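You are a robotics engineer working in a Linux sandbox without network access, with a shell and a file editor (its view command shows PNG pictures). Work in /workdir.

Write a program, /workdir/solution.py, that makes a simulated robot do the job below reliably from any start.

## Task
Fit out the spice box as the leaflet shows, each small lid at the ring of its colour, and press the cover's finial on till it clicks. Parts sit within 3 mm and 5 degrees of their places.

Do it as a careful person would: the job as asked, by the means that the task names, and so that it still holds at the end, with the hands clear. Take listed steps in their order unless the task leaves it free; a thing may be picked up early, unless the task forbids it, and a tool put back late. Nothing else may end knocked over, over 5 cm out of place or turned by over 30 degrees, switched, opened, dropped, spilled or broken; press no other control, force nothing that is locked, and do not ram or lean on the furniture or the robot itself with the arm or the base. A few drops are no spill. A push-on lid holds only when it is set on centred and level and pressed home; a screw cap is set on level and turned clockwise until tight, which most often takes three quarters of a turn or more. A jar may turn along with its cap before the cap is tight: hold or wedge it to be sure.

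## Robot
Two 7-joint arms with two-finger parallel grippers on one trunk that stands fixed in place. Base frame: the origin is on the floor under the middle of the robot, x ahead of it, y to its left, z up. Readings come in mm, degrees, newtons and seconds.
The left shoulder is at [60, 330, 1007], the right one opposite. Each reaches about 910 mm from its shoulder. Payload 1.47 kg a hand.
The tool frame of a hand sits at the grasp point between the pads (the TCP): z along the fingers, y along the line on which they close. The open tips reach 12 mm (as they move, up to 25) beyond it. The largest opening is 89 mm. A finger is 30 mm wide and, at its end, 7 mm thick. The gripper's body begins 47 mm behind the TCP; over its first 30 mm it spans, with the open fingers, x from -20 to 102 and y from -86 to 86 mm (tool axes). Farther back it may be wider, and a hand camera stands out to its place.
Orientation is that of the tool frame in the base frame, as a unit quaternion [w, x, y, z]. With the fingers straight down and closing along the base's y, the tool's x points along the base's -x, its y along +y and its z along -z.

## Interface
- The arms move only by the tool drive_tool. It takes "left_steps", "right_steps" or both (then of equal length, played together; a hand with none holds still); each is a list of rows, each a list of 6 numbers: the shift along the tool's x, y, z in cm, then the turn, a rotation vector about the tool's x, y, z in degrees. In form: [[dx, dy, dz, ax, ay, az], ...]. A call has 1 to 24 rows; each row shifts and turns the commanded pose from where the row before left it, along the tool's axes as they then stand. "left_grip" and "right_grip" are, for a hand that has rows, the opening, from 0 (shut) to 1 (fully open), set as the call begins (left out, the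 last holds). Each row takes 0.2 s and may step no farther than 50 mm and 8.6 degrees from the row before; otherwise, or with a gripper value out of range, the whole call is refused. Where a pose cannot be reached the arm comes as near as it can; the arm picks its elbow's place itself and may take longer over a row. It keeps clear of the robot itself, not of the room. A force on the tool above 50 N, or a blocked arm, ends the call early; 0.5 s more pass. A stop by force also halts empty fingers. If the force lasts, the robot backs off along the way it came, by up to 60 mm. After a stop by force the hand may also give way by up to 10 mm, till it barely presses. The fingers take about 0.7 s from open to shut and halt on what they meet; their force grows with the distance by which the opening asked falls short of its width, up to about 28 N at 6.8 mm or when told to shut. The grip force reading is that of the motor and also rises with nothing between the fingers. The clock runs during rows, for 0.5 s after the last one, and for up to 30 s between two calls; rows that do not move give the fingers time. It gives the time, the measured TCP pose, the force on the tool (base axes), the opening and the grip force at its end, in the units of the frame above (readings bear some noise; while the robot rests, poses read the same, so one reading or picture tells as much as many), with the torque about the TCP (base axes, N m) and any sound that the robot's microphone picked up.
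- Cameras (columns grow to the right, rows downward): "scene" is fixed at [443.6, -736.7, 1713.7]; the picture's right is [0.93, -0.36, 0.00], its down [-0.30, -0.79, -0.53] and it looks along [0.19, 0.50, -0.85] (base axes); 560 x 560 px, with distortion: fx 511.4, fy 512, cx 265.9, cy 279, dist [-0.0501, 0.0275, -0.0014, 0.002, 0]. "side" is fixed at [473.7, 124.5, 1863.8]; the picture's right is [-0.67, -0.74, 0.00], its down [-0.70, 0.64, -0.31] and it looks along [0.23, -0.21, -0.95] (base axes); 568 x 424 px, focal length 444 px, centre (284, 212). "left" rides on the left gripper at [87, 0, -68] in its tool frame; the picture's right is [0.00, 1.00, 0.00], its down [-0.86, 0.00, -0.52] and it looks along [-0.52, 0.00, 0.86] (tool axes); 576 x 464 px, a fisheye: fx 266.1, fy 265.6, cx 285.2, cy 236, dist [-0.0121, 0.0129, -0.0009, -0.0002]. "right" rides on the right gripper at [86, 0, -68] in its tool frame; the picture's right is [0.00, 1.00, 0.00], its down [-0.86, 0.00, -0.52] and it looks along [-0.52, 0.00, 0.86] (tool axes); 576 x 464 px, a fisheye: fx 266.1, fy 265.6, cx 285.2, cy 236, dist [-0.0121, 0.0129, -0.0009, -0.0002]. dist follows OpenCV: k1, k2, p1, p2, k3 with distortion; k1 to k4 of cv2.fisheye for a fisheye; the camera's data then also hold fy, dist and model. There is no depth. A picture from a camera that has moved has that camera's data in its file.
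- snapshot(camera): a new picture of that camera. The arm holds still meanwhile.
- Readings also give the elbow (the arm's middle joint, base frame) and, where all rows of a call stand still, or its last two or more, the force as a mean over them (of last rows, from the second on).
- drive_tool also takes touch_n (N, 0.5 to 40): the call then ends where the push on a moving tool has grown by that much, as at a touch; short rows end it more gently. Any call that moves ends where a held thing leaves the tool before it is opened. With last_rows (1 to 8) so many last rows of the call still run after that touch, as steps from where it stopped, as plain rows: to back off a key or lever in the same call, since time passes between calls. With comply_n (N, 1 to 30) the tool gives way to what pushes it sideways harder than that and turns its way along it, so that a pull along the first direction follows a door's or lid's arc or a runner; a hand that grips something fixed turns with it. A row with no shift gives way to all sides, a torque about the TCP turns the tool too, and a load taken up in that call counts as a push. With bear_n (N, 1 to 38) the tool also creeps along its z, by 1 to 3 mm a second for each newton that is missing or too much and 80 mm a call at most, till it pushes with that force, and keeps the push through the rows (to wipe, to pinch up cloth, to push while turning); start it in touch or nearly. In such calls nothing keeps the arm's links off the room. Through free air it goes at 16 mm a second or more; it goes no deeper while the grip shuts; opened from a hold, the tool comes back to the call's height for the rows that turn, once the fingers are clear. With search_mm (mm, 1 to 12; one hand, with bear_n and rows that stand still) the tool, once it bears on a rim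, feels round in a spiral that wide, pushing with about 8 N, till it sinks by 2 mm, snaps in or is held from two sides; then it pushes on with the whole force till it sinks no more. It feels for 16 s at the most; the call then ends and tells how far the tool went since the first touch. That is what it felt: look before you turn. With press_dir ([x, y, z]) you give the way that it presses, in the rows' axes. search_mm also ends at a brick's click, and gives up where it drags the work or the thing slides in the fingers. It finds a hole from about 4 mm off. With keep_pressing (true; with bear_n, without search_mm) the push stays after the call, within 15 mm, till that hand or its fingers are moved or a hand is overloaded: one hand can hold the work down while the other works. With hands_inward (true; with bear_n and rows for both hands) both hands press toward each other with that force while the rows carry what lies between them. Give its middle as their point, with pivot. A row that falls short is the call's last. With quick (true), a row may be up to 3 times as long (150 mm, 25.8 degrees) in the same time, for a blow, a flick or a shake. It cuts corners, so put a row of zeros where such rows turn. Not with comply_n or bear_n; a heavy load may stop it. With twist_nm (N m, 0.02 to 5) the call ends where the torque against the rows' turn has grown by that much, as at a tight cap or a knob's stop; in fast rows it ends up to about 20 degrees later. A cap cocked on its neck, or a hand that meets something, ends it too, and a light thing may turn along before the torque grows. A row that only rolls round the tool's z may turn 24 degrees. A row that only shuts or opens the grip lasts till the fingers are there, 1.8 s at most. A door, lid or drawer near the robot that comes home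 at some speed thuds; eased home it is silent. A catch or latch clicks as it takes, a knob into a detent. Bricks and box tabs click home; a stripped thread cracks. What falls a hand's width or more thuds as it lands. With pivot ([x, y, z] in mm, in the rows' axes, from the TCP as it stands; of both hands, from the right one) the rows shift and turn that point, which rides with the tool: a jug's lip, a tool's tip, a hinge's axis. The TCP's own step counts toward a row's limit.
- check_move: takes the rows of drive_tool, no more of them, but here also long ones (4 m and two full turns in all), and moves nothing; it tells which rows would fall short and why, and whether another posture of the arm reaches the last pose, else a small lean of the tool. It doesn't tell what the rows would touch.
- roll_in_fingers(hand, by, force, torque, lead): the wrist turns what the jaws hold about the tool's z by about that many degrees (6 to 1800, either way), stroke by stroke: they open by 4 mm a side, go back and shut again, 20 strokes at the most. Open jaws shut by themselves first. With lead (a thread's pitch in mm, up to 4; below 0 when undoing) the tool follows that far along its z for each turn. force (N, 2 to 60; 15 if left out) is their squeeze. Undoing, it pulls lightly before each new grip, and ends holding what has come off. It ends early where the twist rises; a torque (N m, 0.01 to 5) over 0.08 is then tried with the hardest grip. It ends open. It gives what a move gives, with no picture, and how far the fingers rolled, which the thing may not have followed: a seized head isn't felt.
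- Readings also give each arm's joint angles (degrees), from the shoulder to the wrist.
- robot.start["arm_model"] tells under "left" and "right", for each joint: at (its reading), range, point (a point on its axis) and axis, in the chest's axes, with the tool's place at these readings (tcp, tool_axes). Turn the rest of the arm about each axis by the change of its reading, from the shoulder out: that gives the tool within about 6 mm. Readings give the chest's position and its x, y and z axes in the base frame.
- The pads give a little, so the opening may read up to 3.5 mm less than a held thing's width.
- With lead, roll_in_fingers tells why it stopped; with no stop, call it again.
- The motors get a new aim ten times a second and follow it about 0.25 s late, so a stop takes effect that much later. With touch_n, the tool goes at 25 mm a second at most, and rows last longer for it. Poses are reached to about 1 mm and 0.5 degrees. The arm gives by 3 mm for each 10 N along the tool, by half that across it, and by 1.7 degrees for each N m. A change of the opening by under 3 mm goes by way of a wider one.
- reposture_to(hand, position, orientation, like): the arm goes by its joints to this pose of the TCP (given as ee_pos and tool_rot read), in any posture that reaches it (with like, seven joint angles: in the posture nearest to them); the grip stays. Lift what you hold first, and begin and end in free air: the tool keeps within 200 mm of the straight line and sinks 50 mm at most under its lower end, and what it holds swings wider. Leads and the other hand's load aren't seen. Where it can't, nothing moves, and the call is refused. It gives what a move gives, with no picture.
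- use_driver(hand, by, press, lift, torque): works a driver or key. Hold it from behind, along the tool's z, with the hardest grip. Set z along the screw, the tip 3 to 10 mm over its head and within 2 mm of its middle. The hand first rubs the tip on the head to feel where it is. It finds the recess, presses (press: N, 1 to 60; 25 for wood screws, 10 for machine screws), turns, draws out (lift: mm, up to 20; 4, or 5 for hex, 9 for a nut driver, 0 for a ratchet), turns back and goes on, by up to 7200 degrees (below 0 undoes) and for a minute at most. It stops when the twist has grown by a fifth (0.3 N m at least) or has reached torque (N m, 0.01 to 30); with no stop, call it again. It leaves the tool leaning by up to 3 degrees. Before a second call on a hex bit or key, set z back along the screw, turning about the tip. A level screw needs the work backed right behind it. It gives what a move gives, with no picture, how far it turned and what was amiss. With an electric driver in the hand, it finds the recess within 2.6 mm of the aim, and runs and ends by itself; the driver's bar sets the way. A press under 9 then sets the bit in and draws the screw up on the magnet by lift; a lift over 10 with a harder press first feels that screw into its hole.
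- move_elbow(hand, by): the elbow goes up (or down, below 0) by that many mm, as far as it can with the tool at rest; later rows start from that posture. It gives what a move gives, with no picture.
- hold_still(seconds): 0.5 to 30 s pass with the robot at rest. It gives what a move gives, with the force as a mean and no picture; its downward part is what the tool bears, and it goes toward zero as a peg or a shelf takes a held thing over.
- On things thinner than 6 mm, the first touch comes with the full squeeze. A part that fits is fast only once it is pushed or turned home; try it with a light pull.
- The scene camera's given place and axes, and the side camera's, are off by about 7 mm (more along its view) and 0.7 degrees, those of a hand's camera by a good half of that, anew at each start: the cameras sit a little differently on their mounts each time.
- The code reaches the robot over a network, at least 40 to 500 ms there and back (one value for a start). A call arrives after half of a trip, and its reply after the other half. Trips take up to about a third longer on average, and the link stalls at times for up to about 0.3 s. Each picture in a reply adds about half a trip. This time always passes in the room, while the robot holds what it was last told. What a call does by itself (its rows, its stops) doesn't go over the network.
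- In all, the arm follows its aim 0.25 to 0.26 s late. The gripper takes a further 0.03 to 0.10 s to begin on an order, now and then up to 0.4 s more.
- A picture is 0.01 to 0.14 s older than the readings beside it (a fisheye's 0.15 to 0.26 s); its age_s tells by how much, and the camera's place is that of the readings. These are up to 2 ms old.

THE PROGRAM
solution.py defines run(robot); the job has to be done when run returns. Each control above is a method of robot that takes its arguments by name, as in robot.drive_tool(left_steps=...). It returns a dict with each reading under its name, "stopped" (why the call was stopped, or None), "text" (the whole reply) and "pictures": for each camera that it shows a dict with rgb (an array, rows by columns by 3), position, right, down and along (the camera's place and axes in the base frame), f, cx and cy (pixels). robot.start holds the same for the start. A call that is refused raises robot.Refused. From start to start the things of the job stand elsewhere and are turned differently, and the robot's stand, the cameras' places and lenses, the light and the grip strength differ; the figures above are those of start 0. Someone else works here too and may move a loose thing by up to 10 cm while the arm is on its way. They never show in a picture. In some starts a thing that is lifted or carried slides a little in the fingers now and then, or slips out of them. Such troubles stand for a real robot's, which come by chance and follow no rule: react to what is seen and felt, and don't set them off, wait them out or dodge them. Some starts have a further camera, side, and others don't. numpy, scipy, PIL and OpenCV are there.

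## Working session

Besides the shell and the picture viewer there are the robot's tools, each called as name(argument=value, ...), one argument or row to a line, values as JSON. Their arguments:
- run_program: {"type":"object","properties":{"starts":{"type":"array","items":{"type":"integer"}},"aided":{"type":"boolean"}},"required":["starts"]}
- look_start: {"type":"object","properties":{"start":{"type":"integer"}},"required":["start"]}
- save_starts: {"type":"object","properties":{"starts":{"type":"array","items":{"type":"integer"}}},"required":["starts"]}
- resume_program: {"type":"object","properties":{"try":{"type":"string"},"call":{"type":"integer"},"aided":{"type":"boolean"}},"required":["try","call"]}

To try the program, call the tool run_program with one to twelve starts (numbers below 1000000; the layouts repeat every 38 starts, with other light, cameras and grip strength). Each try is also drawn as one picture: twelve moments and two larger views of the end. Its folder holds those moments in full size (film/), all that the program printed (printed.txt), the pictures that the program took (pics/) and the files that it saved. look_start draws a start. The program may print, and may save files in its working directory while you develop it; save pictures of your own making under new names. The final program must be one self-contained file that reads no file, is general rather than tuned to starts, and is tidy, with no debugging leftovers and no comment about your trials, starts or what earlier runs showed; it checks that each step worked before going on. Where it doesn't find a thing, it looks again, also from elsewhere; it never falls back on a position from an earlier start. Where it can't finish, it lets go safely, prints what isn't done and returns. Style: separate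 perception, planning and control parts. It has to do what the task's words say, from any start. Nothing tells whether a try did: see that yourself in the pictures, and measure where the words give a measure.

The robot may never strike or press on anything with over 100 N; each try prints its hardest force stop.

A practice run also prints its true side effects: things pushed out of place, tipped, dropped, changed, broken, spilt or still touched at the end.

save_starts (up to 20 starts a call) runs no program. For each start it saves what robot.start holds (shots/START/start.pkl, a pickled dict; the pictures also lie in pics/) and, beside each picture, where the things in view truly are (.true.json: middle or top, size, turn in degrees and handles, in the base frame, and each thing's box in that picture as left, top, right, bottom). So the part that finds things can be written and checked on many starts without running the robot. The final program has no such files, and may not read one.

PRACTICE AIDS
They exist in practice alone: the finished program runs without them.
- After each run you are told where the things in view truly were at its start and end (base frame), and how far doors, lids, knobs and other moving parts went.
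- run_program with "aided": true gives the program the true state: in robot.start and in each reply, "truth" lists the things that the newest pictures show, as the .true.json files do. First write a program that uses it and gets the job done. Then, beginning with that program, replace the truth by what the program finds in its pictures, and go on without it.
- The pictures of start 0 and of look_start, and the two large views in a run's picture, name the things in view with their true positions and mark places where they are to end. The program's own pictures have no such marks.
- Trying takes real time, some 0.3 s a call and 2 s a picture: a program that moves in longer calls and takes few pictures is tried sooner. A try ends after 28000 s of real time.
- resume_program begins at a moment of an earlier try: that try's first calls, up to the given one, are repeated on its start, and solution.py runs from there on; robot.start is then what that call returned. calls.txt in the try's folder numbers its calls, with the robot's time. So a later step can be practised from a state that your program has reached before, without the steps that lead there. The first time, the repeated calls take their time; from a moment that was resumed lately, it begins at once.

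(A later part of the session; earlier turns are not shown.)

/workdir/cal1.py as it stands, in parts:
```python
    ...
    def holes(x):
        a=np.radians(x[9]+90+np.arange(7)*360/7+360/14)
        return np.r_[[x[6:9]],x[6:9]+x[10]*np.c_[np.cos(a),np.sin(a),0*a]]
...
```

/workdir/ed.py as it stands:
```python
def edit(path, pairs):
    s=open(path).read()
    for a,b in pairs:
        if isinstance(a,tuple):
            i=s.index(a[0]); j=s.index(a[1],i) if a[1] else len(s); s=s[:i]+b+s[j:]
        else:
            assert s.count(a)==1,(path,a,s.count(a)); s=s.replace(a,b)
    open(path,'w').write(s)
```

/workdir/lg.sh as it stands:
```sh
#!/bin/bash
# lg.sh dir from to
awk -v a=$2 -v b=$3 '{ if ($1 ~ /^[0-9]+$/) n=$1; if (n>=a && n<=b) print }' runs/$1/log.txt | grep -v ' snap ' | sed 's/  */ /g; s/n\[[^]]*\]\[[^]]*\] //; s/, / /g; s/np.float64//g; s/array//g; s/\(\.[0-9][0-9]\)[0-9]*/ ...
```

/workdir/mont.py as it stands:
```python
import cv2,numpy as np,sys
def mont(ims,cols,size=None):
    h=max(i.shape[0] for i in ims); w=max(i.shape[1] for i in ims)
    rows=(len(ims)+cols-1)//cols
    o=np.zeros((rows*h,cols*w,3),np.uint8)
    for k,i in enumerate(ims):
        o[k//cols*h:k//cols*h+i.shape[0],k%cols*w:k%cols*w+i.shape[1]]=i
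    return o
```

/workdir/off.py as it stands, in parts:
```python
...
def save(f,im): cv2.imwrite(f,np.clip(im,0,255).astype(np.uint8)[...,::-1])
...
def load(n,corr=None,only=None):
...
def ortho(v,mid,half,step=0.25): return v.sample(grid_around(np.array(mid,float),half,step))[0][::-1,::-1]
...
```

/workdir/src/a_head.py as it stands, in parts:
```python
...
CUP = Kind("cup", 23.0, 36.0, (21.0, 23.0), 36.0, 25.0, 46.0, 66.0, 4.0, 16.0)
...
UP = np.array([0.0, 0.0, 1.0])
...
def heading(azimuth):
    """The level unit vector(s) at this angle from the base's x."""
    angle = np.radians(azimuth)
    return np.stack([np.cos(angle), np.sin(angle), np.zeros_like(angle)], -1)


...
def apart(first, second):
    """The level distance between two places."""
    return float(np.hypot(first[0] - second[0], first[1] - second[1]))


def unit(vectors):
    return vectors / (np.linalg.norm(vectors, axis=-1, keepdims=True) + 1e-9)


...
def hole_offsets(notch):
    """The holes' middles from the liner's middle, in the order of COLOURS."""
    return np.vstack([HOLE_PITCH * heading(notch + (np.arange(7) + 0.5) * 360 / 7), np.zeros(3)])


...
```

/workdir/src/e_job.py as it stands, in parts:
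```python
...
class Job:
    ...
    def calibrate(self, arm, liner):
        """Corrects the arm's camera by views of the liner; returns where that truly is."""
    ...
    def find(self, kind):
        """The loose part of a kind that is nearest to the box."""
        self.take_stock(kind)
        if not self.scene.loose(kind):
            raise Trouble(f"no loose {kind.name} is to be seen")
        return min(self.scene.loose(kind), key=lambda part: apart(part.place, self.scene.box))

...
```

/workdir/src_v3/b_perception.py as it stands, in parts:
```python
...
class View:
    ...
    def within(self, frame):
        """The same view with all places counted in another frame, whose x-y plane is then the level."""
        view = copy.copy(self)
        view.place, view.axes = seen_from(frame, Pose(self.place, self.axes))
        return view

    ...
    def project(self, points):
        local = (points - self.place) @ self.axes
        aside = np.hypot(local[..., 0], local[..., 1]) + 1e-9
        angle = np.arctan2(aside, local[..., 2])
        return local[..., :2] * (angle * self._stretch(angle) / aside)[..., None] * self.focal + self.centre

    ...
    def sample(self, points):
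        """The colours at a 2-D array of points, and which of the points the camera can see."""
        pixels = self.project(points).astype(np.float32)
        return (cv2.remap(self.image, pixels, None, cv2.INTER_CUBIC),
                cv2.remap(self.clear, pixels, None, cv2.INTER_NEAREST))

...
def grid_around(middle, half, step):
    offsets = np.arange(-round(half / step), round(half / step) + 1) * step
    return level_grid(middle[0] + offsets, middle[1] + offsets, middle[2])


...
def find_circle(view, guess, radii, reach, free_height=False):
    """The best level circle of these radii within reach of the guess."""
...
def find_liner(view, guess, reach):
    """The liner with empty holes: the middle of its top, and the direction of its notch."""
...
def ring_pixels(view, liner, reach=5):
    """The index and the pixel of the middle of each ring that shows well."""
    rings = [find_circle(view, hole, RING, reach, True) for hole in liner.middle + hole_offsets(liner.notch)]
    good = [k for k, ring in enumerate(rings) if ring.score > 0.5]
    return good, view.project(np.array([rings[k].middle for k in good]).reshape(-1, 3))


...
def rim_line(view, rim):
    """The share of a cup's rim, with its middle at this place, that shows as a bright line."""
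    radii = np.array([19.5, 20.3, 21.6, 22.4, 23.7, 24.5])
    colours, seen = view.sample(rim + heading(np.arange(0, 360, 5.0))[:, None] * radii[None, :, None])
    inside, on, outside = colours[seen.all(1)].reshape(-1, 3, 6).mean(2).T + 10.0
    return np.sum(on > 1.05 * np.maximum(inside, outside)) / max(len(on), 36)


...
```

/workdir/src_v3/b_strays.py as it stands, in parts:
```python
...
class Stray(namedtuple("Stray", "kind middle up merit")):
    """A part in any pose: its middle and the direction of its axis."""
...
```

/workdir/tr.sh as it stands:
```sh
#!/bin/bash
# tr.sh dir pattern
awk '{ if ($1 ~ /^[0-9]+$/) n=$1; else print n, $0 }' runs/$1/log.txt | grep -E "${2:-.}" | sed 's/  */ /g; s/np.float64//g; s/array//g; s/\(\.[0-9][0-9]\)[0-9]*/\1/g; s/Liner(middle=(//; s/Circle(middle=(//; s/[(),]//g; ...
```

```bash
cd /workdir && ./lg.sh 030_start18 526 560 210; cat > t22.py <<'E'
from off import *
run='030_start21'
V=load(run,corr={},only=range(8,26)); ks=sorted(V); views=[V[k] for k in ks]
L=[find_liner(v,np.array([843,117,764.]),130) for v in views]
for l in L: print(l)
c,liner,miss=calibrate(views,L); print(c,liner,miss)
ims=[]
for v,l in zip(views,L):
    good,px=ring_pixels(v,l); holes=liner.middle+hole_offsets(liner.notch)
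    print(good,np.linalg.norm(v.project(holes[good])-px,axis=1))
    ims.append(ortho(v,liner.middle,105,0.5))
save('v/c.png',np.vstack([np.hstack(ims[:3]),np.hstack(ims[3:])]))
E
python3 t22.py
```

```text
526 968.8 r 3 [589.4 -148.2 807.5] F [-0.5 -0.4 -0.2] o 50.1 0.0 [ 26 24 -11 137 -17 -19 16] 
527 971.0 r 7 {'touch_n': 4} [588.9 -148.1 777.1] F [0.8 0.5 0.9] o 50.1 0.1 [ 28 30 -13 136 -14 -24 15] 
528 972.5 r 1 {'grip': 0.0} [588.8 -148.1 777.1] F [-0.1 0.0 0.5] o 26.5 25.8 [ 28 30 -13 136 -14 -24 15] 
529 975.8 r 12 [680.8 -165.1 882.6] F [0.4 0.0 -1.3] o 26.5 26.2 [ 8 23 5 120 -16 0 14] 
 # boss Circle(middle=([ 732.19 -150.46 824.9 ]) score=0.84)
532 980.4 r 6 [728.9 -151.5 876.3] F [-0.3 -0.1 -0.6] o 26.5 26.1 [ 9 31 5 107 -16 4 13] 
533 982.0 r 6 {'touch_n': 5} [729.5 -151.4 867.4] F [-0.3 0.4 0.3] o 26.5 25.8 [ 10 32 4 107 -16 3 13] row 4 (right hand): the force on the tool changed by as much as was asked; 
 # gap 5.8 [ 0.41 -0.11 5.8 ]
534 984.1 r 6 {'bear_n': 5} [730.2 -150.9 867.4] F [-2.9 0.0 4.8] o 26.5 25.8 [ 10 33 4 107 -16 2 13] 
 []
535 986.2 r 6 {'bear_n': 10} [730.0 -150.4 861.7] F [-4.6 -1.6 7.5] o 26.5 26.1 [ 10 33 3 107 -16 1 14] 
 []
536 988.4 r 6 {'bear_n': 16} [730.1 -150.4 861.2] F [-8.5 -2.2 15.3] o 26.5 25.7 [ 11 34 3 107 -16 1 14] 
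 []
 # finial gap [ 1.07 0.68 -0.4 ] False
537 990.6 r 1 {'grip': 0.56} [729.0 -150.7 860.5] F [0.9 0.5 -0.3] o 49.6 0.1 [ 11 33 2 108 -16 0 14] {'heard': 'snap'}
538 992.0 r 2 [730.8 -152.6 894.0] F [0.0 0.1 0.4] o 49.6 0.0 [ 8 30 6 107 -15 6 12] 
 # TROUBLE press_finial the right arm can't get to [ 729. -151. 906.] 992.0
539 993.1 l 1 [427.8 519.7 1018.7] F [-0.7 0.5 -0.5] o 88.9 0.1 [-34 -35 6 154 18 28 -22] 
540 994.4 r 2 [730.6 -151.7 900.7] F [-1.1 0.6 0.6] o 49.6 0.1 [ 8 29 7 106 -15 7 12] 
541 996.0 r 3 {'grip': 1.0} [690.6 -158.9 896.3] F [0.1 -0.2 0.2] o 88.7 0.1 [ 6 23 8 115 -14 7 11] 
544 1000.3 r 5 {'grip': 1.0} [682.8 -256.5 894.9] F [0.0 0.1 -0.8] o 88.7 0.1 [ 1 19 4 123 -14 0 11] 
547 1004.9 r 7 {'grip': 1.0} [633.2 -80.6 896.6] F [-0.8 -0.1 -0.7] o 88.7 0.1 [ 18 19 4 123 -18 0 15] 
550 1009.4 r 5 {'grip': 1.0} [595.7 -184.1 894.0] F [1.0 -0.2 -0.7] o 88.7 0.0 [ 27 10 -15 142 -15 -17 14] 
 # strays finial ((0.6) ([ 733. -150. 838.]) 2 132) ((0.52) ([ 733. -150. 839.]) 28 -98) ((0.52) ([ 734. -150. 838.]) 29 175) ((0.5) ([ 733. -150. 839.]) 24 -13)
553 1017.7 r 7 {'grip': 1.0} [603.0 -184.3 851.2] F [-0.7 0.4 0.3] o 88.7 0.0 [ 32 35 -20 143 -5 -61 12] 
556 1023.7 r 13 {'grip': 1.0} [467.4 -481.3 1021.8] F [-0.6 -0.3 -0.6] o 88.7 0.0 [-23 -31 2 151 11 25 -14] 
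557 1025.2 l 3 {'grip': 1.0} [430.1 520.5 1020.7] F [-0.4 0.4 0.1] o 88.9 0.0 [-34 -35 6 153 18 28 -22] 
Liner(middle=array([845., 116., 764.]), notch=np.float64(10.5), score=0.5920488834381104)
Liner(middle=array([846., 106., 764.]), notch=np.float64(10.5), score=0.6120919585227966)
Liner(middle=array([842., 120., 764.]), notch=np.float64(12.0), score=0.6234449148178101)
Liner(middle=array([842., 117., 764.]), notch=np.float64(10.5), score=0.7142454385757446)
Liner(middle=array([839., 114., 764.]), notch=np.float64(10.5), score=0.598091721534729)
Liner(middle=array([848., 124., 764.]), notch=np.float64(10.5), score=0.6068900227546692)
[ 6.33 -1.16 -2.88 -0.27 -0.06  0.39] Liner(middle=array([849.65, 116.23, 756.11]), notch=np.float64(10.530176797499616), score=0.5920488834381104) 1.7311514608439629
[0, 1, 2, 3, 4, 5, 6, 7] [0.34 0.24 0.37 0.51 0.31 0.19 0.34 0.27]
[0, 1, 2, 3, 4, 5, 6, 7] [0.67 0.71 0.81 2.83 5.77 3.98 0.67 0.34]
[0, 1, 2, 3, 4, 5, 6, 7] [0.13 0.22 2.6  0.08 0.37 0.29 0.2  0.24]
[0, 1, 2, 3, 4, 5, 6, 7] [0.86 0.39 0.43 0.25 0.29 0.06 0.14 0.13]
[0, 1, 2, 4, 5, 6, 7] [0.74 0.77 2.55 2.59 0.15 0.26 0.26]
[0, 1, 2, 3, 4, 5, 6, 7] [0.44 0.99 0.33 0.13 0.14 0.16 0.38 0.14]
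```

View /workdir/v/c.png

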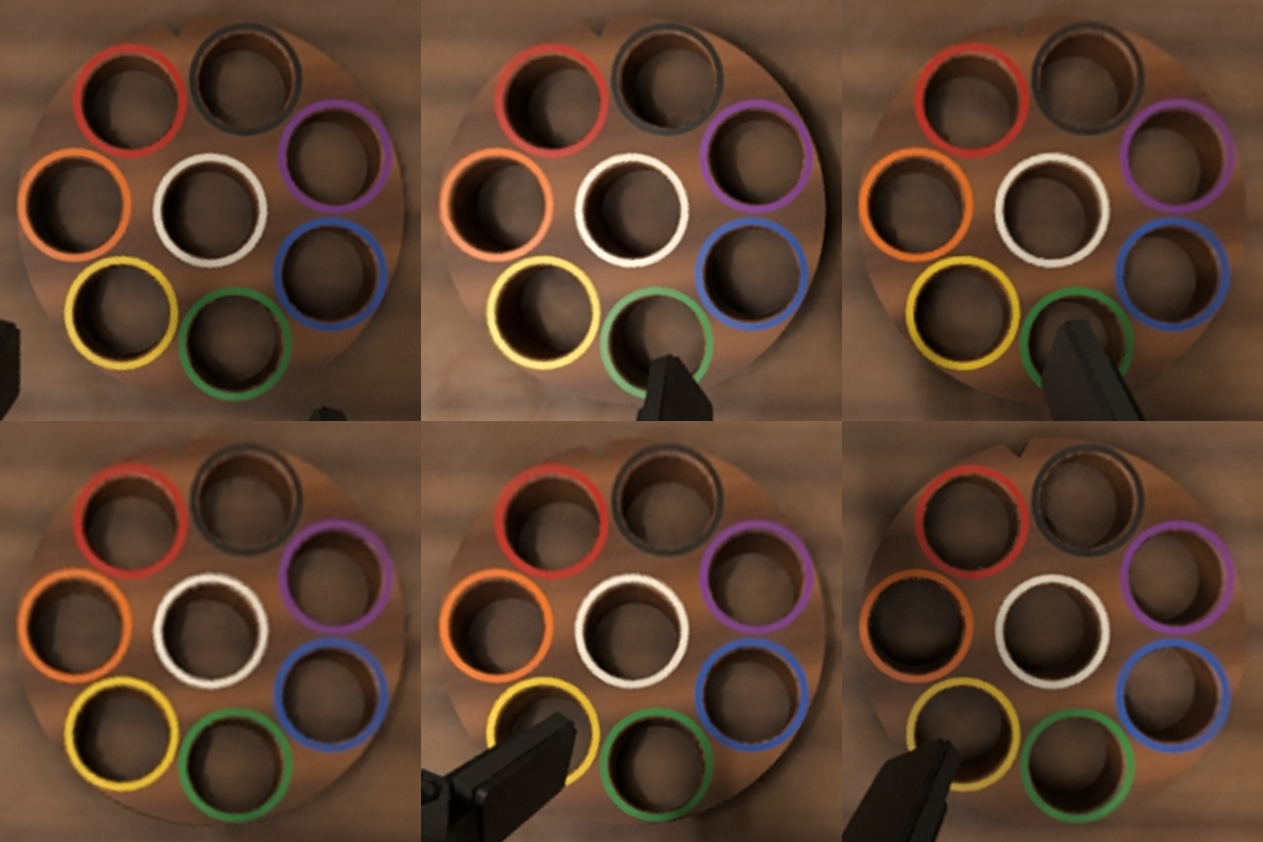

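```bash
cd /workdir && ./tr.sh 030_start14 'gap|fit lid|fit cup 7|pick lid|rises|hole 7|TROUBLE' 170 | awk '$1>=740' | head -75; cat t17.py
```

```text
752 gap 0.0 [-1.16 0.03 0.]
771 hole 7 4 [0.46 0.59 0.28]
771 rises [] []
792 pick lid [572.88 -465.57 748.23] score=0.87 [0.88 0.43 8.] 38 -14.89
798 fit lid 0 15.19 [771.07 -149.77 760.23] notch=0.45 score=0.44 target 0.8 [-0.34 -0.18 20.]
802 gap 0.01 [0.74 0.8 0.01]
809 pick lid [703.09 -302.88 748.23] score=0.88 [1.09 0.12 8.] 38 2.39
815 fit lid 6 11.05 [771.43 -150.2  760.23] notch=0.58 score=0.63 target 0.8 [-0.64 0.28 20.]
820 gap 0.21 [1.32 0.13 0.21]
827 pick lid [666.78 -522.81 748.23] score=0.88 [1.78 0.19 8.] 38 -17.7
833 fit lid 1 18.73 [771.36 -149.81 760.23] notch=0.56 score=0.57 target 0.8 [0.2 -0.25 20.]
840 gap -0.39 [0.33 0.88 -0.39]
847 pick lid [575.8  -366.63 748.23] score=0.79 [-0.2 0.37 8.] 38 -4.12
853 fit lid 5 8.88 [771.41 -149.79 760.23] notch=0.78 score=0.77 target 0.8 [-0.5 0.09 20.]
857 gap 5.7 [1.13 -0.37 5.7]
860 gap 5.3 [0.53 -0.07 5.3]
862 gap 5.2 [1.43 0.03 5.2]
864 gap 5.0 [-0.77 -0.07 5.]
883 hole 7 4 [0.45 0.55 0.32]
883 rises [0 1 5 6] [0.3 0.33 0.91 1.12]
886 pick lid [657.9  -377.74 748.23] score=0.87 [0.9 -0.74 8.] 38 -4.52
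892 fit lid 7 14.19 [771.66 -149.78 760.23] notch=0.67 score=0.70 target 0.66 [-0.72 -1. 20.]
895 gap 5.8 [0.84 -0.37 5.8]
897 gap 5.7 [1.24 0.13 5.7]
899 gap 5.5 [1.24 0.33 5.5]
902 gap 5.5 [-0.16 0.63 5.5]
904 gap 5.6 [0.54 2.63 5.6]
908 gap 5.2 [1.34 -0.77 5.2]
912 hole 7 1 [0.6 0.52 0.68]
927 hole 7 4 [0.37 0.36 0.45]
927 rises [0 1 5 6] [0.23 0.43 0.64 1.05]
927 TROUBLE fit_next the lid at the white ring is not seated 1712.0
944 hole 7 4 [0.37 0.38 0.46]
944 rises [0 1 5 6] [0. 0.06 0.48 0.93]
1014 hole 7 4 [0.45 0.57 0.3]
1014 rises [0 1 5 6] [-0.08 0.06 -0.14 0.73]
1047 pick lid [599.51 -105.33 748.23] score=0.79 [0.51 -0.33 8.] 38 22.63
1053 fit lid 7 14.19 [771.59 -149.74 760.23] notch=0.67 score=0.69 target 0.63 [-0.71 -1.03 20.]
1056 gap 6.0 [-0.68 0.08 6.]
1058 gap 6.0 [0.82 0.68 6.]
1063 gap 6.0 [1.92 0.28 6.]
1067 gap 5.8 [-1.58 0.28 5.8]
1069 gap 5.7 [0.22 1.68 5.7]
1071 gap 5.5 [0.42 -1.12 5.5]
1071 TROUBLE fit_next the lid does not go home 1982.8
1091 hole 7 4 [0.45 0.56 0.3]
1091 rises [0 1 5 6] [-0.18 -0.03 -0.17 0.58]
1112 pick lid [598.63 -105.74 748.23] score=0.79 [0.63 -0.74 8.] 38 22.67
1117 TROUBLE fit_next the right arm refuses a move: it found no way there; nothing moved 2060.9
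1141 hole 7 4 [0.44 0.53 0.32]
1141 rises [0 1 5 6] [-0.26 -0.16 -0.34 0.44]
1162 pick lid [598.91 -106.79 748.23] score=0.80 [0.91 -0.79 8.] 38 22.58
1168 fit lid 7 14.21 [771.51 -149.87 760.23] notch=0.74 score=0.70 target 0.62 [-0.58 -1.01 20.]
1172 gap 5.89 [0.69 0.6 5.89]
1177 gap 5.69 [0.09 0.7 5.69]
1180 gap 5.79 [2.89 -0.4 5.79]
1183 gap 5.69 [-0.91 0.9 5.69]
1185 gap 5.59 [1.19 0.8 5.59]
1187 gap 5.69 [0.09 -0.4 5.69]
1187 TROUBLE fit_next the lid does not go home 2170.6
1207 hole 7 4 [0.44 0.57 0.32]
1207 rises [0 1 5 6] [-0.03 0.21 -0.17 0.73]
1228 pick lid [597.61 -106.02 748.23] score=0.78 [0.61 -1.02 8.] 38 22.71
1234 fit lid 7 14.21 [771.59 -149.73 760.23] notch=0.67 score=0.69 target 0.65 [-0.81 -0.93 20.]
1240 gap 10.91 [-0.11 1.71 10.91]
1243 gap 10.61 [0.59 -0.69 10.61]
1246 gap 10.61 [1.39 -0.09 10.61]
1250 gap 10.51 [-1.01 -0.19 10.51]
1255 gap 10.61 [-0.31 0.31 10.61]
1260 gap 10.61 [-0.01 -1.49 10.61]
1260 TROUBLE fit_next the lid does not go home 2281.4
1280 hole 7 4 [0.45 0.53 0.31]
1280 rises [0 1 6] [-0.06 0.04 0.61]
1301 pick lid [597.2  -107.24 748.23] score=0.79 [1.2 -0.24 8.] 38 22.56
1305 TROUBLE fit_next a part has slipped out of the fingers [621.9 -122.9 841.7] 2356.0
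from off import *
import sys
# t17 run out call... : crops round a place
run,x,y,z,half=sys.argv[1],*map(float,sys.argv[2:6]); ks=[int(k) for k in sys.argv[6:]]
d=rundir(run); allk=[s[0] for s in pickle.load(open(d+'/shots.pkl','rb'))[2]]
ks=[min(k2 for k2 in allk if k2>=k) for k in ks]
V=load(run,only=ks); ims=[]
for k in ks:
    v=V[k]; p=v.project(np.array([x,y,z])); r=half*266/np.linalg.norm(v.place-(x,y,z))
    M=np.array([[r/160,0,p[0]-r],[0,r/160,p[1]-r]])
    im=cv2.warpAffine(v.image,M,(320,320),flags=cv2.WARP_INVERSE_MAP|cv2.INTER_CUBIC)
    im=np.ascontiguousarray(np.clip(im*1.3,0,255).astype(np.uint8)); cv2.putText(im,str(k),(4,16),0,0.55,(255,255,0),1); ims.append(im)
save('v/c.png',mont(ims,4))
```

```bash
cd /workdir && ./tr.sh 030_start14 'gap|fit cup|hole [0-9] 1|TROUBLE' 130 | awk '$1<760' | tail -22; python3 t17.py 030_start14 771 -150 778 50 762 765 768 771 918 921 924 927; python3 - <<'E'
import pickle
sh=pickle.load(open('runs/030_start14/shots.pkl','rb'))[2]
for k,c,p,tcp,o,t in sh:
    if k in (771,927,1014):
        for x in t[0]:
            if abs(x['centre'][0]-771)<20 and abs(x['centre'][1]+150)<20: print(k,{a:b for a,b in x.items() if a not in('box',)})
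E
```

```text
168 gap -0.21 [-0.2 0.7 -0.21]
172 hole 1 1 [0.62 0.91 0.26]
181 fit cup 5 8.85 [770.85 -149.98 760.23] notch=0.43 score=0.77 target 0.88 [0.11 -0.08 0.]
187 gap 9.08 [0.82 0.01 9.08]
189 gap -1.12 [0.32 0.51 -1.12]
193 hole 5 1 [0.59 0.84 -0.27]
200 TROUBLE fit_next a part has slipped out of the fingers [707.1 -88.2 845.2] 353.8
254 TROUBLE fit_next a part has slipped out of the fingers [707.6 -68.7 846.] 450.1
606 fit cup 7 14.18 [771.22 -149.94 760.23] notch=0.63 score=0.70 target 0.98 [0.13 -0.07 0.]
611 gap 0.61 [0.26 -0.34 0.61]
615 hole 7 1 [0.65 0.62 0.44]
639 fit cup 2 19.19 [771.22 -150.12 760.23] notch=0.67 score=0.72 target 0.92 [0.42 -0.05 0.]
641 gap 8.9 [0.23 0.52 8.9]
643 gap 0.3 [-0.47 -0.88 0.3]
647 hole 2 1 [0.62 0.74 -0.03]
657 fit cup 4 10.65 [771.15 -150.24 760.23] notch=0.62 score=0.80 target 0.91 [0.28 0.19 0.]
663 gap 1.19 [-0.84 0.26 1.19]
667 hole 4 1 [0.61 0.84 -0.3]
675 TROUBLE fit_next a part has slipped out of the fingers [633.8 291.5 806.7] 1306.2
746 fit cup 3 5.54 [771.46 -149.95 760.23] notch=0.61 score=0.72 target 0.82 [0.43 -0.02 0.]
752 gap 0.0 [-1.16 0.03 0.]
756 hole 3 1 [0.49 0.84 0.02]
771 {'name': 'spice box', 'centre': [770.0, -150.0, 755.0], 'size': [209.0, 209.0, 30.0], 'yaw': -90.0, 'tilt': 0, 'foot_top_z': [740.0, 770.0]}
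771 {'name': 'wooden liner', 'centre': [771.0, -150.0, 752.0], 'size': [194.0, 193.0, 16.0], 'yaw': -90.0, 'tilt': 0, 'foot_top_z': [744.0, 760.0]}
771 {'name': 'spice cup', 'centre': [771.0, -151.0, 762.0], 'size': [46.0, 46.0, 36.0], 'yaw': -149.0, 'tilt': 180, 'foot_top_z': [744.0, 780.0]}
927 {'name': 'spice box', 'centre': [770.0, -150.0, 755.0], 'size': [209.0, 209.0, 30.0], 'yaw': -90.0, 'tilt': 0, 'foot_top_z': [740.0, 770.0]}
927 {'name': 'wooden liner', 'centre': [771.0, -150.0, 752.0], 'size': [194.0, 193.0, 16.0], 'yaw': -90.0, 'tilt': 0, 'foot_top_z': [744.0, 760.0]}
927 {'name': 'white cup lid', 'centre': [772.0, -151.0, 793.0], 'size': [47.0, 47.0, 26.0], 'yaw': -69.0, 'tilt': 0, 'foot_top_z': [780.0, 805.0]}
927 {'name': 'spice cup', 'centre': [771.0, -151.0, 762.0], 'size': [46.0, 46.0, 36.0], 'yaw': -149.0, 'tilt': 180, 'foot_top_z': [744.0, 780.0]}
1014 {'name': 'spice box', 'centre': [770.0, -150.0, 755.0], 'size': [209.0, 209.0, 30.0], 'yaw': -90.0, 'tilt': 0, 'foot_top_z': [740.0, 770.0]}
1014 {'name': 'wooden liner', 'centre': [771.0, -150.0, 752.0], 'size': [194.0, 193.0, 16.0], 'yaw': -90.0, 'tilt': 0, 'foot_top_z': [744.0, 760.0]}
1014 {'name': 'spice cup', 'centre': [771.0, -151.0, 762.0], 'size': [46.0, 46.0, 36.0], 'yaw': -149.0, 'tilt': 180, 'foot_top_z': [744.0, 780.0]}
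```

View /workdir/v/c.png

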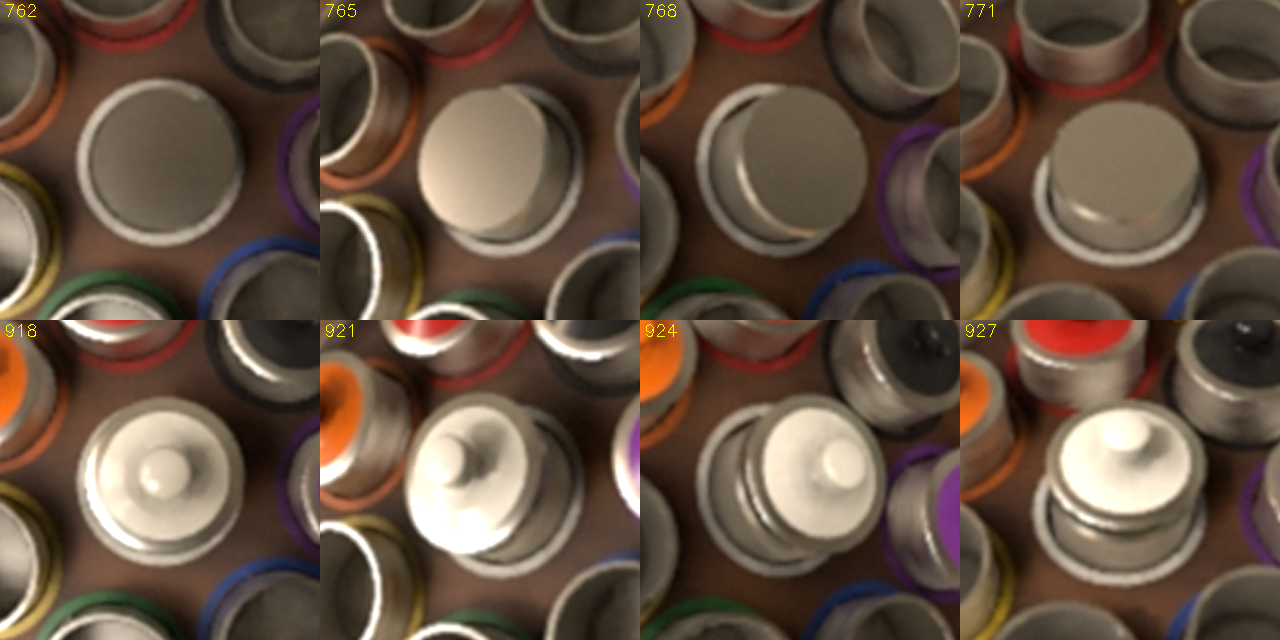

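```bash
cd /workdir && ./tr.sh 030_start14 'strays|part cup|pick cup' 250 | awk '$1>=517 && $1<=606'; python3 t17.py 030_start14 676 71 763 50 524 527 530 533; cp v/c.png v/c1.png; python3 t17.py 030_start14 618 75 765 50 584 587 590 593;  python3 -c "
import cv2,numpy as np
cv2.imwrite('v/c.png',np.vstack([cv2.imread('v/c1.png'),cv2.imread('v/c.png')]))"
```

```text
517 strays cup 0.52 [676. 69. 764.] 91 112 0.44 [668. 71. 777.] 72 22 0.41 [676. 70. 763.] 90 -66 0.38 [665. 61. 772.] 148 -164
533 strays cup 0.65 [676. 71. 763.] 94 -67 0.39 [670. 72. 776.] 85 22 0.38 [680. 75. 775.] 92 21 0.37 [672. 72. 775.] 115 -159
580 part cup [584. 157.] 0.86 
580 part cup [569. 245.] 0.79 
580 part cup [619. 74.] 0.74 
580 part cup [666. 323.] 0.73 
593 strays cup 0.46 [618. 75. 758.] 1 117 0.45 [619. 75. 757.] 179 -20 0.34 [611. 77. 771.] 130 -17 0.34 [614. 68. 774.] 135 52
597 pick cup [618.  75.34 776.23] score=0.72 [-1. 1.34 36.] 38 35.83
```

View /workdir/v/c.png

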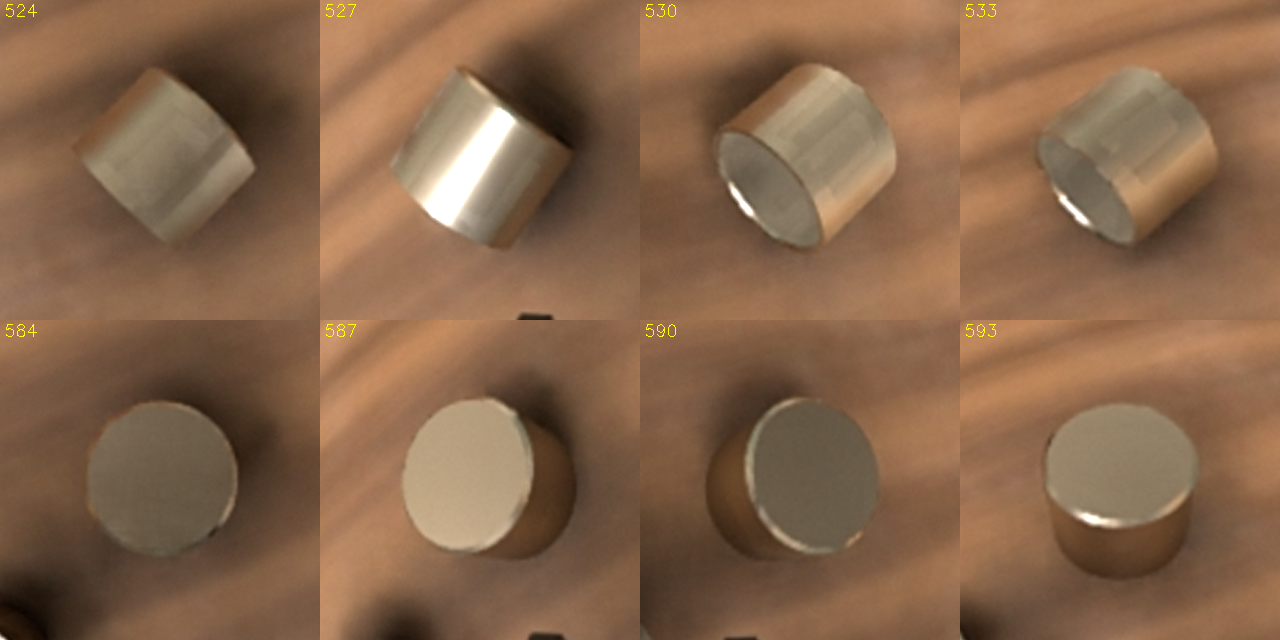

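```bash
cd /workdir && cat > t23.py <<'E'
from off import *
import re
def rough(view, face):
    grid=grid_around(face,19,1.0); inside=np.linalg.norm(grid-face,axis=-1)<18.5
    colours,seen=view.sample(grid); ok=inside&(seen>0)
    if ok.sum()<0.7*inside.sum(): return np.nan
    g=np.log(cv2.GaussianBlur(colours.mean(-1),(0,0),1.0)+10)[ok]; x,y=(grid-face)[ok][:,:2].T/19
    A=np.column_stack([x*0+1,x,y,x*x,x*y,y*y]); r=g-A@np.linalg.lstsq(A,g,rcond=None)[0]
    return r.std()
rows=[]
for d in sorted(glob.glob('runs/02[2-6]*')+glob.glob('runs/030*')):
    run=d[5:]
    try: sh=pickle.load(open(d+'/shots.pkl','rb'))[2]
    except Exception: continue
    want={}
    rng=np.random.default_rng(0)
    for k,c,p,tcp,o,t in sh:
        if k<60 or not t[0]: continue
        lids=[x for x in t[0] if 'lid' in x['name']]
        for x in t[0]:
            if x['name']!='spice cup' or o<80: continue
            m=np.array(x['centre']); til=x.get('tilt',0)
            if (til<4 and rng.random()<0.02 or til>176) and np.linalg.norm(m-p['position'])<300 and not any(apart(m,l['centre'])<30 for l in lids) and len(t[0])<16:
                want.setdefault(k,[]).append((m,til))
    if not want: continue
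    V=load(run,only=list(want))
    for k,v in V.items():
        for m,til in want[k]:
            c=find_circle(v,m+18*UP,CUP.mark,2)
            e=np.degrees(np.arcsin(unit(v.place-c.middle)[2]))
            rows.append((run,k,til>90,e,c.score,rim_line(v,c.middle),rough(v,c.middle),m[2]))
pickle.dump(rows,open('/tmp/rows.pkl','wb'))
R=np.array([r[2:] for r in rows],float); R=R[~np.isnan(R[:,4])]
for inv in (0,1):
  for lo,hi in ((20,45),(45,60),(60,75),(75,91)):
    S=R[(R[:,0]==inv)&(R[:,1]>=lo)&(R[:,1]<hi)]
    if len(S): print(inv,lo,len(S),'score',np.percentile(S[:,2],(2,50,98)),'rim',np.percentile(S[:,3],(2,10,50,90,98)),'rough%',100*np.percentile(S[:,4],(0,2,10,50,90,100)))
print(set((r[0]) for r in rows if r[2]))
E
python3 t23.py
```

```text
Traceback (most recent call last):
  File "/workdir/t23.py", line 33, in <module>
    R=np.array([r[2:] for r in rows],float); R=R[~np.isnan(R[:,4])]
                                                           ~^^^^^
IndexError: too many indices for array: array is 1-dimensional, but 2 were indexed
```

```bash
cd /workdir && python3 - <<'E'
from ed import edit
edit('t23.py',[(" and len(t[0])<16:"," and (k<first_lid or til>90):"),("    want={}\n","    want={}; log=open(d+'/log.txt').read(); i=log.find('pick lid'); first_lid=int(re.findall(r'^(\\d+) ',log[:i],re.M)[-1])\n"),("rng.random()<0.02","rng.random()<0.1")])
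E
python3 t23.py
```

```text
0 20 51 score [0.57 0.82 0.94] rim [0.36 0.53 0.92 1.   1.  ] rough% [ 2.25  2.27  3.5   7.03 12.89 19.49]
0 45 144 score [0.5  0.81 0.94] rim [0.15 0.51 0.95 1.   1.  ] rough% [ 6.44  7.35  8.12  9.64 12.2  25.82]
0 60 112 score [0.59 0.78 0.92] rim [0.25 0.35 0.8  1.   1.  ] rough% [ 9.11  9.18  9.73 11.09 16.86 34.93]
0 75 44 score [0.62 0.79 0.88] rim [0.   0.01 0.69 0.91 0.97] rough% [ 5.29  5.67  6.12  9.09 11.95 18.75]
1 20 2 score [0.53 0.53 0.54] rim [0.14 0.14 0.15 0.15 0.15] rough% [0.43 0.44 0.49 0.7  0.92 0.98]
1 45 14 score [0.6  0.64 0.94] rim [0.   0.01 0.13 0.24 0.5 ] rough% [0.2  0.21 0.27 0.39 0.45 0.46]
1 60 18 score [0.64 0.72 0.8 ] rim [0.   0.   0.19 0.43 0.48] rough% [0.45 0.46 0.49 0.59 0.72 0.77]
1 75 20 score [0.58 0.63 0.65] rim [0.   0.   0.03 0.22 0.29] rough% [0.46 0.59 0.9  1.07 1.15 1.23]
{'030_start14'}
```

```bash
cd /workdir && python3 - <<'E'
import re,glob
from collections import Counter
for kind in ('lid','cup'):
  n=0; odd=[]
  for d in sorted(glob.glob('runs/02[2-6]*')+glob.glob('runs/030*')):
    try: log=open(d+'/log.txt').read()
    except: continue
    for seg in re.split(r'# (?=fit |pick )',log):
        if seg.startswith('fit '+kind):
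            g=[round(float(x),1) for x in re.findall(r'# gap ([-\d.]+)',seg)]
            if not g: continue
            n+=1
            if (kind=='lid' and g[0]>1.5) or (kind=='cup' and (len(g)>2 or g[-1]>2.5)): odd.append((d[5:].replace('_start','/'),g))
  print(kind,n); [print('  ',*o) for o in odd]
E
cat > t24.py <<'E'
from off import *
exec(open('t23.py').read().split('rows=[]')[0].split('import re')[1])
V=load('030_start14',only=(508,511,514,517,524,527,530,533))
for sign in (1,-1):
    s=Stray(CUP,np.array([675.8,70.7,763]),sign*unit(heading(-67.)-0.07*UP),0)
    for k,v in V.items():
        w=v.within(s.pose); z=unit(w.place-36*UP)[2]
        if z>0.1: print(sign,k,round(z,2),round(rim_line(w,36*UP),2),round(100*rough(w,36*UP),1))
E
python3 t24.py
```

```text
lid 150
   026/13 [2.9, 2.9, 3.0, 2.9, 3.1, 3.0]
   026/6 [11.1, 11.5, 10.8, 11.1, 10.9, 11.1]
   026/7 [3.2, 3.0, 3.1, 3.1, 3.4, 3.1]
   026/7 [4.9, 5.0, 4.8, 4.6, 4.8, 4.8]
   026/7 [2.6, 2.2]
   030/14 [5.7, 5.3, 5.2, 5.0]
   030/14 [5.8, 5.7, 5.5, 5.5, 5.6, 5.2]
   030/14 [6.0, 6.0, 6.0, 5.8, 5.7, 5.5]
   030/14 [5.9, 5.7, 5.8, 5.7, 5.6, 5.7]
   030/14 [10.9, 10.6, 10.6, 10.5, 10.6, 10.6]
   030/19 [3.4]
   030/19 [8.5, 8.4, 8.2, 8.2, 8.3, 8.1]
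cup 147
   024/5 [8.4, 8.8, -0.1]
   030/16 [8.9, 9.0, 9.7, 0.1]
   030/16 [9.0, 10.2, 11.0, 0.5]
   030/18 [9.7, 8.5, 10.2, 0.6]
   030/19 [9.2, 9.1, 9.3, -1.2]
1 511 0.33 0.0 3.1
-1 514 0.31 0.0 19.4
-1 530 0.47 0.0 15.8
-1 533 0.38 0.0 19.4
```

```bash
cd /workdir && ./lg.sh 030_start14 1113 1124 170; ./lg.sh 030_start14 1163 1167 170; ./lg.sh 030_start14 1302 1306 170; ./lg.sh 030_start16 168 176 200
```

```text
1113 2052.6 r 3 [595.6 -106.7 801.5] F [-0.3 -0.1 0.2] o 39.8 0.0 [-11 39 49 123 64 -31 -74] 
1114 2054.3 r 5 {'touch_n': 4} [594.5 -106.4 782.4] F [0.1 0.0 -0.4] o 39.8 0.0 [-12 43 50 123 60 -32 -71] 
1115 2055.7 r 1 {'grip': 0.0} [594.7 -106.5 782.8] F [0.5 1.1 0.6] o 14.2 23.1 [-12 43 50 123 60 -32 -71] 
1116 2058.9 r 12 [715.3 -163.7 854.2] F [0.2 -0.4 -0.9] o 14.2 23.2 [ -11 53 51 80 107 -38 -129] 
1117 2060.9 r 6 [647.5 -180.3 927.1] F [0.2 -0.5 -0.1] o 14.2 23.1 [ -23 36 59 98 115 -37 -128] 
 # TROUBLE fit_next the right arm refuses a move: it found no way there; nothing moved 2060.9
1119 2062.1 l 1 [427.2 519.5 1020.3] F [0.2 0.2 0.0] o 88.2 0.2 [-12 -37 -17 154 -11 27 0] 
1120 2065.1 r 11 [594.4 -107.3 796.6] F [0.3 -1.0 -0.3] o 14.2 23.3 [ -9 38 47 124 60 -30 -69] 
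1121 2066.9 r 5 {'touch_n': 3} [594.9 -108.3 782.7] F [-0.3 0.6 0.3] o 14.2 22.9 [-10 41 47 125 57 -32 -67] row 5 (right hand): the force on the tool changed by as much a
1122 2068.3 r 1 {'grip': 0.45} [594.9 -108.3 782.7] F [0.0 -0.4 -0.6] o 40.3 0.1 [-10 41 47 125 57 -32 -67] 
1123 2069.9 r 4 [594.9 -108.7 898.9] F [0.2 0.0 0.4] o 40.3 0.1 [ -13 28 53 110 111 -28 -117] 
1124 2071.9 r 6 {'grip': 1.0} [721.1 -163.0 872.4] F [0.2 0.2 -0.4] o 89.0 0.1 [ -10 58 56 68 112 -47 -141] 
1163 2136.3 r 2 [596.6 -108.4 804.1] F [-0.1 -0.6 -0.5] o 39.7 0.0 [ 19 26 6 133 10 -18 -10] 
1164 2138.2 r 6 {'touch_n': 4} [593.9 -107.1 782.6] F [0.5 0.2 -0.1] o 39.7 0.1 [ 18 30 7 133 9 -21 -9] 
1165 2139.6 r 1 {'grip': 0.0} [593.9 -107.1 782.8] F [-0.4 -0.2 -0.4] o 13.9 22.8 [ 18 30 7 133 9 -21 -9] 
1166 2142.8 r 12 [714.2 -165.3 854.1] F [1.0 -0.6 -0.3] o 13.9 23.2 [ 17 31 -2 112 10 0 -8] 
1302 2350.7 r 3 [593.3 -108.2 801.2] F [-0.1 -0.4 -0.1] o 39.9 0.0 [ 27 27 -7 134 -10 -19 10] 
1303 2352.5 r 5 {'touch_n': 4} [594.6 -108.3 783.8] F [0.4 -0.8 0.2] o 39.9 0.0 [ 27 30 -7 133 -10 -21 10] 
1304 2353.8 r 1 {'grip': 0.0} [594.6 -108.3 784.0] F [0.5 -0.2 0.4] o 13.9 23.1 [ 27 30 -7 133 -10 -21 10] 
1305 2356.0 r 12 [621.9 -122.9 841.7] F [-0.4 -0.2 -0.7] o 0.0 17.9 [ 22 22 -4 130 -12 -10 11] row 7 (right hand): the held thing left the tool; the commanded pose is now
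 # TROUBLE fit_next a part has slipped out of the fingers [ 621.9 -122.9 841.7] 2356.0
1306 2357.0 l 1 [427.3 519.5 1020.2] F [0.1 0.5 -0.1] o 88.2 0.1 [-12 -37 -17 154 -11 27 0] 
168 316.4 r 12 {'grip': 0.74} [617.9 74.8 828.3] F [0.6 -0.1 -0.2] o 65.5 0.1 [ 25 38 7 105 -42 0 35] 
 # pick cup Circle(middle=([655.79 99.94 775.97]) score=0.78) [ 0.79 0.94 36. ] 38 35.79
171 320.3 r 3 [652.8 99.4 810.6] F [-0.6 0.0 -0.3] o 65.5 0.1 [ 25 46 9 93 -40 4 32] 
172 322.1 r 5 {'touch_n': 4} [655.4 96.6 794.0] F [0.0 -0.2 0.1] o 65.5 0.1 [ 25 48 8 92 -40 3 32] 
173 323.6 r 1 {'grip': 0.0} [655.3 96.8 794.2] F [0.2 -0.6 -0.4] o 0.1 19.2 [ 25 48 8 92 -40 3 32] 
174 325.3 r 1 {'grip': 0.74} [655.3 96.8 794.2] F [-0.3 0.4 0.3] o 65.9 0.0 [ 25 48 8 92 -40 3 32] 
 # TROUBLE fit_next the fingers missed the cup 325.3
175 326.3 l 1 [426.6 516.8 1018.2] F [0.0 0.8 -0.8] o 88.7 0.2 [ 0 -40 -29 154 -28 29 12] 
176 328.0 r 4 [655.0 97.0 900.1] F [0.1 -0.1 0.0] o 65.9 0.0 [ 16 38 22 94 -37 15 26] 
```

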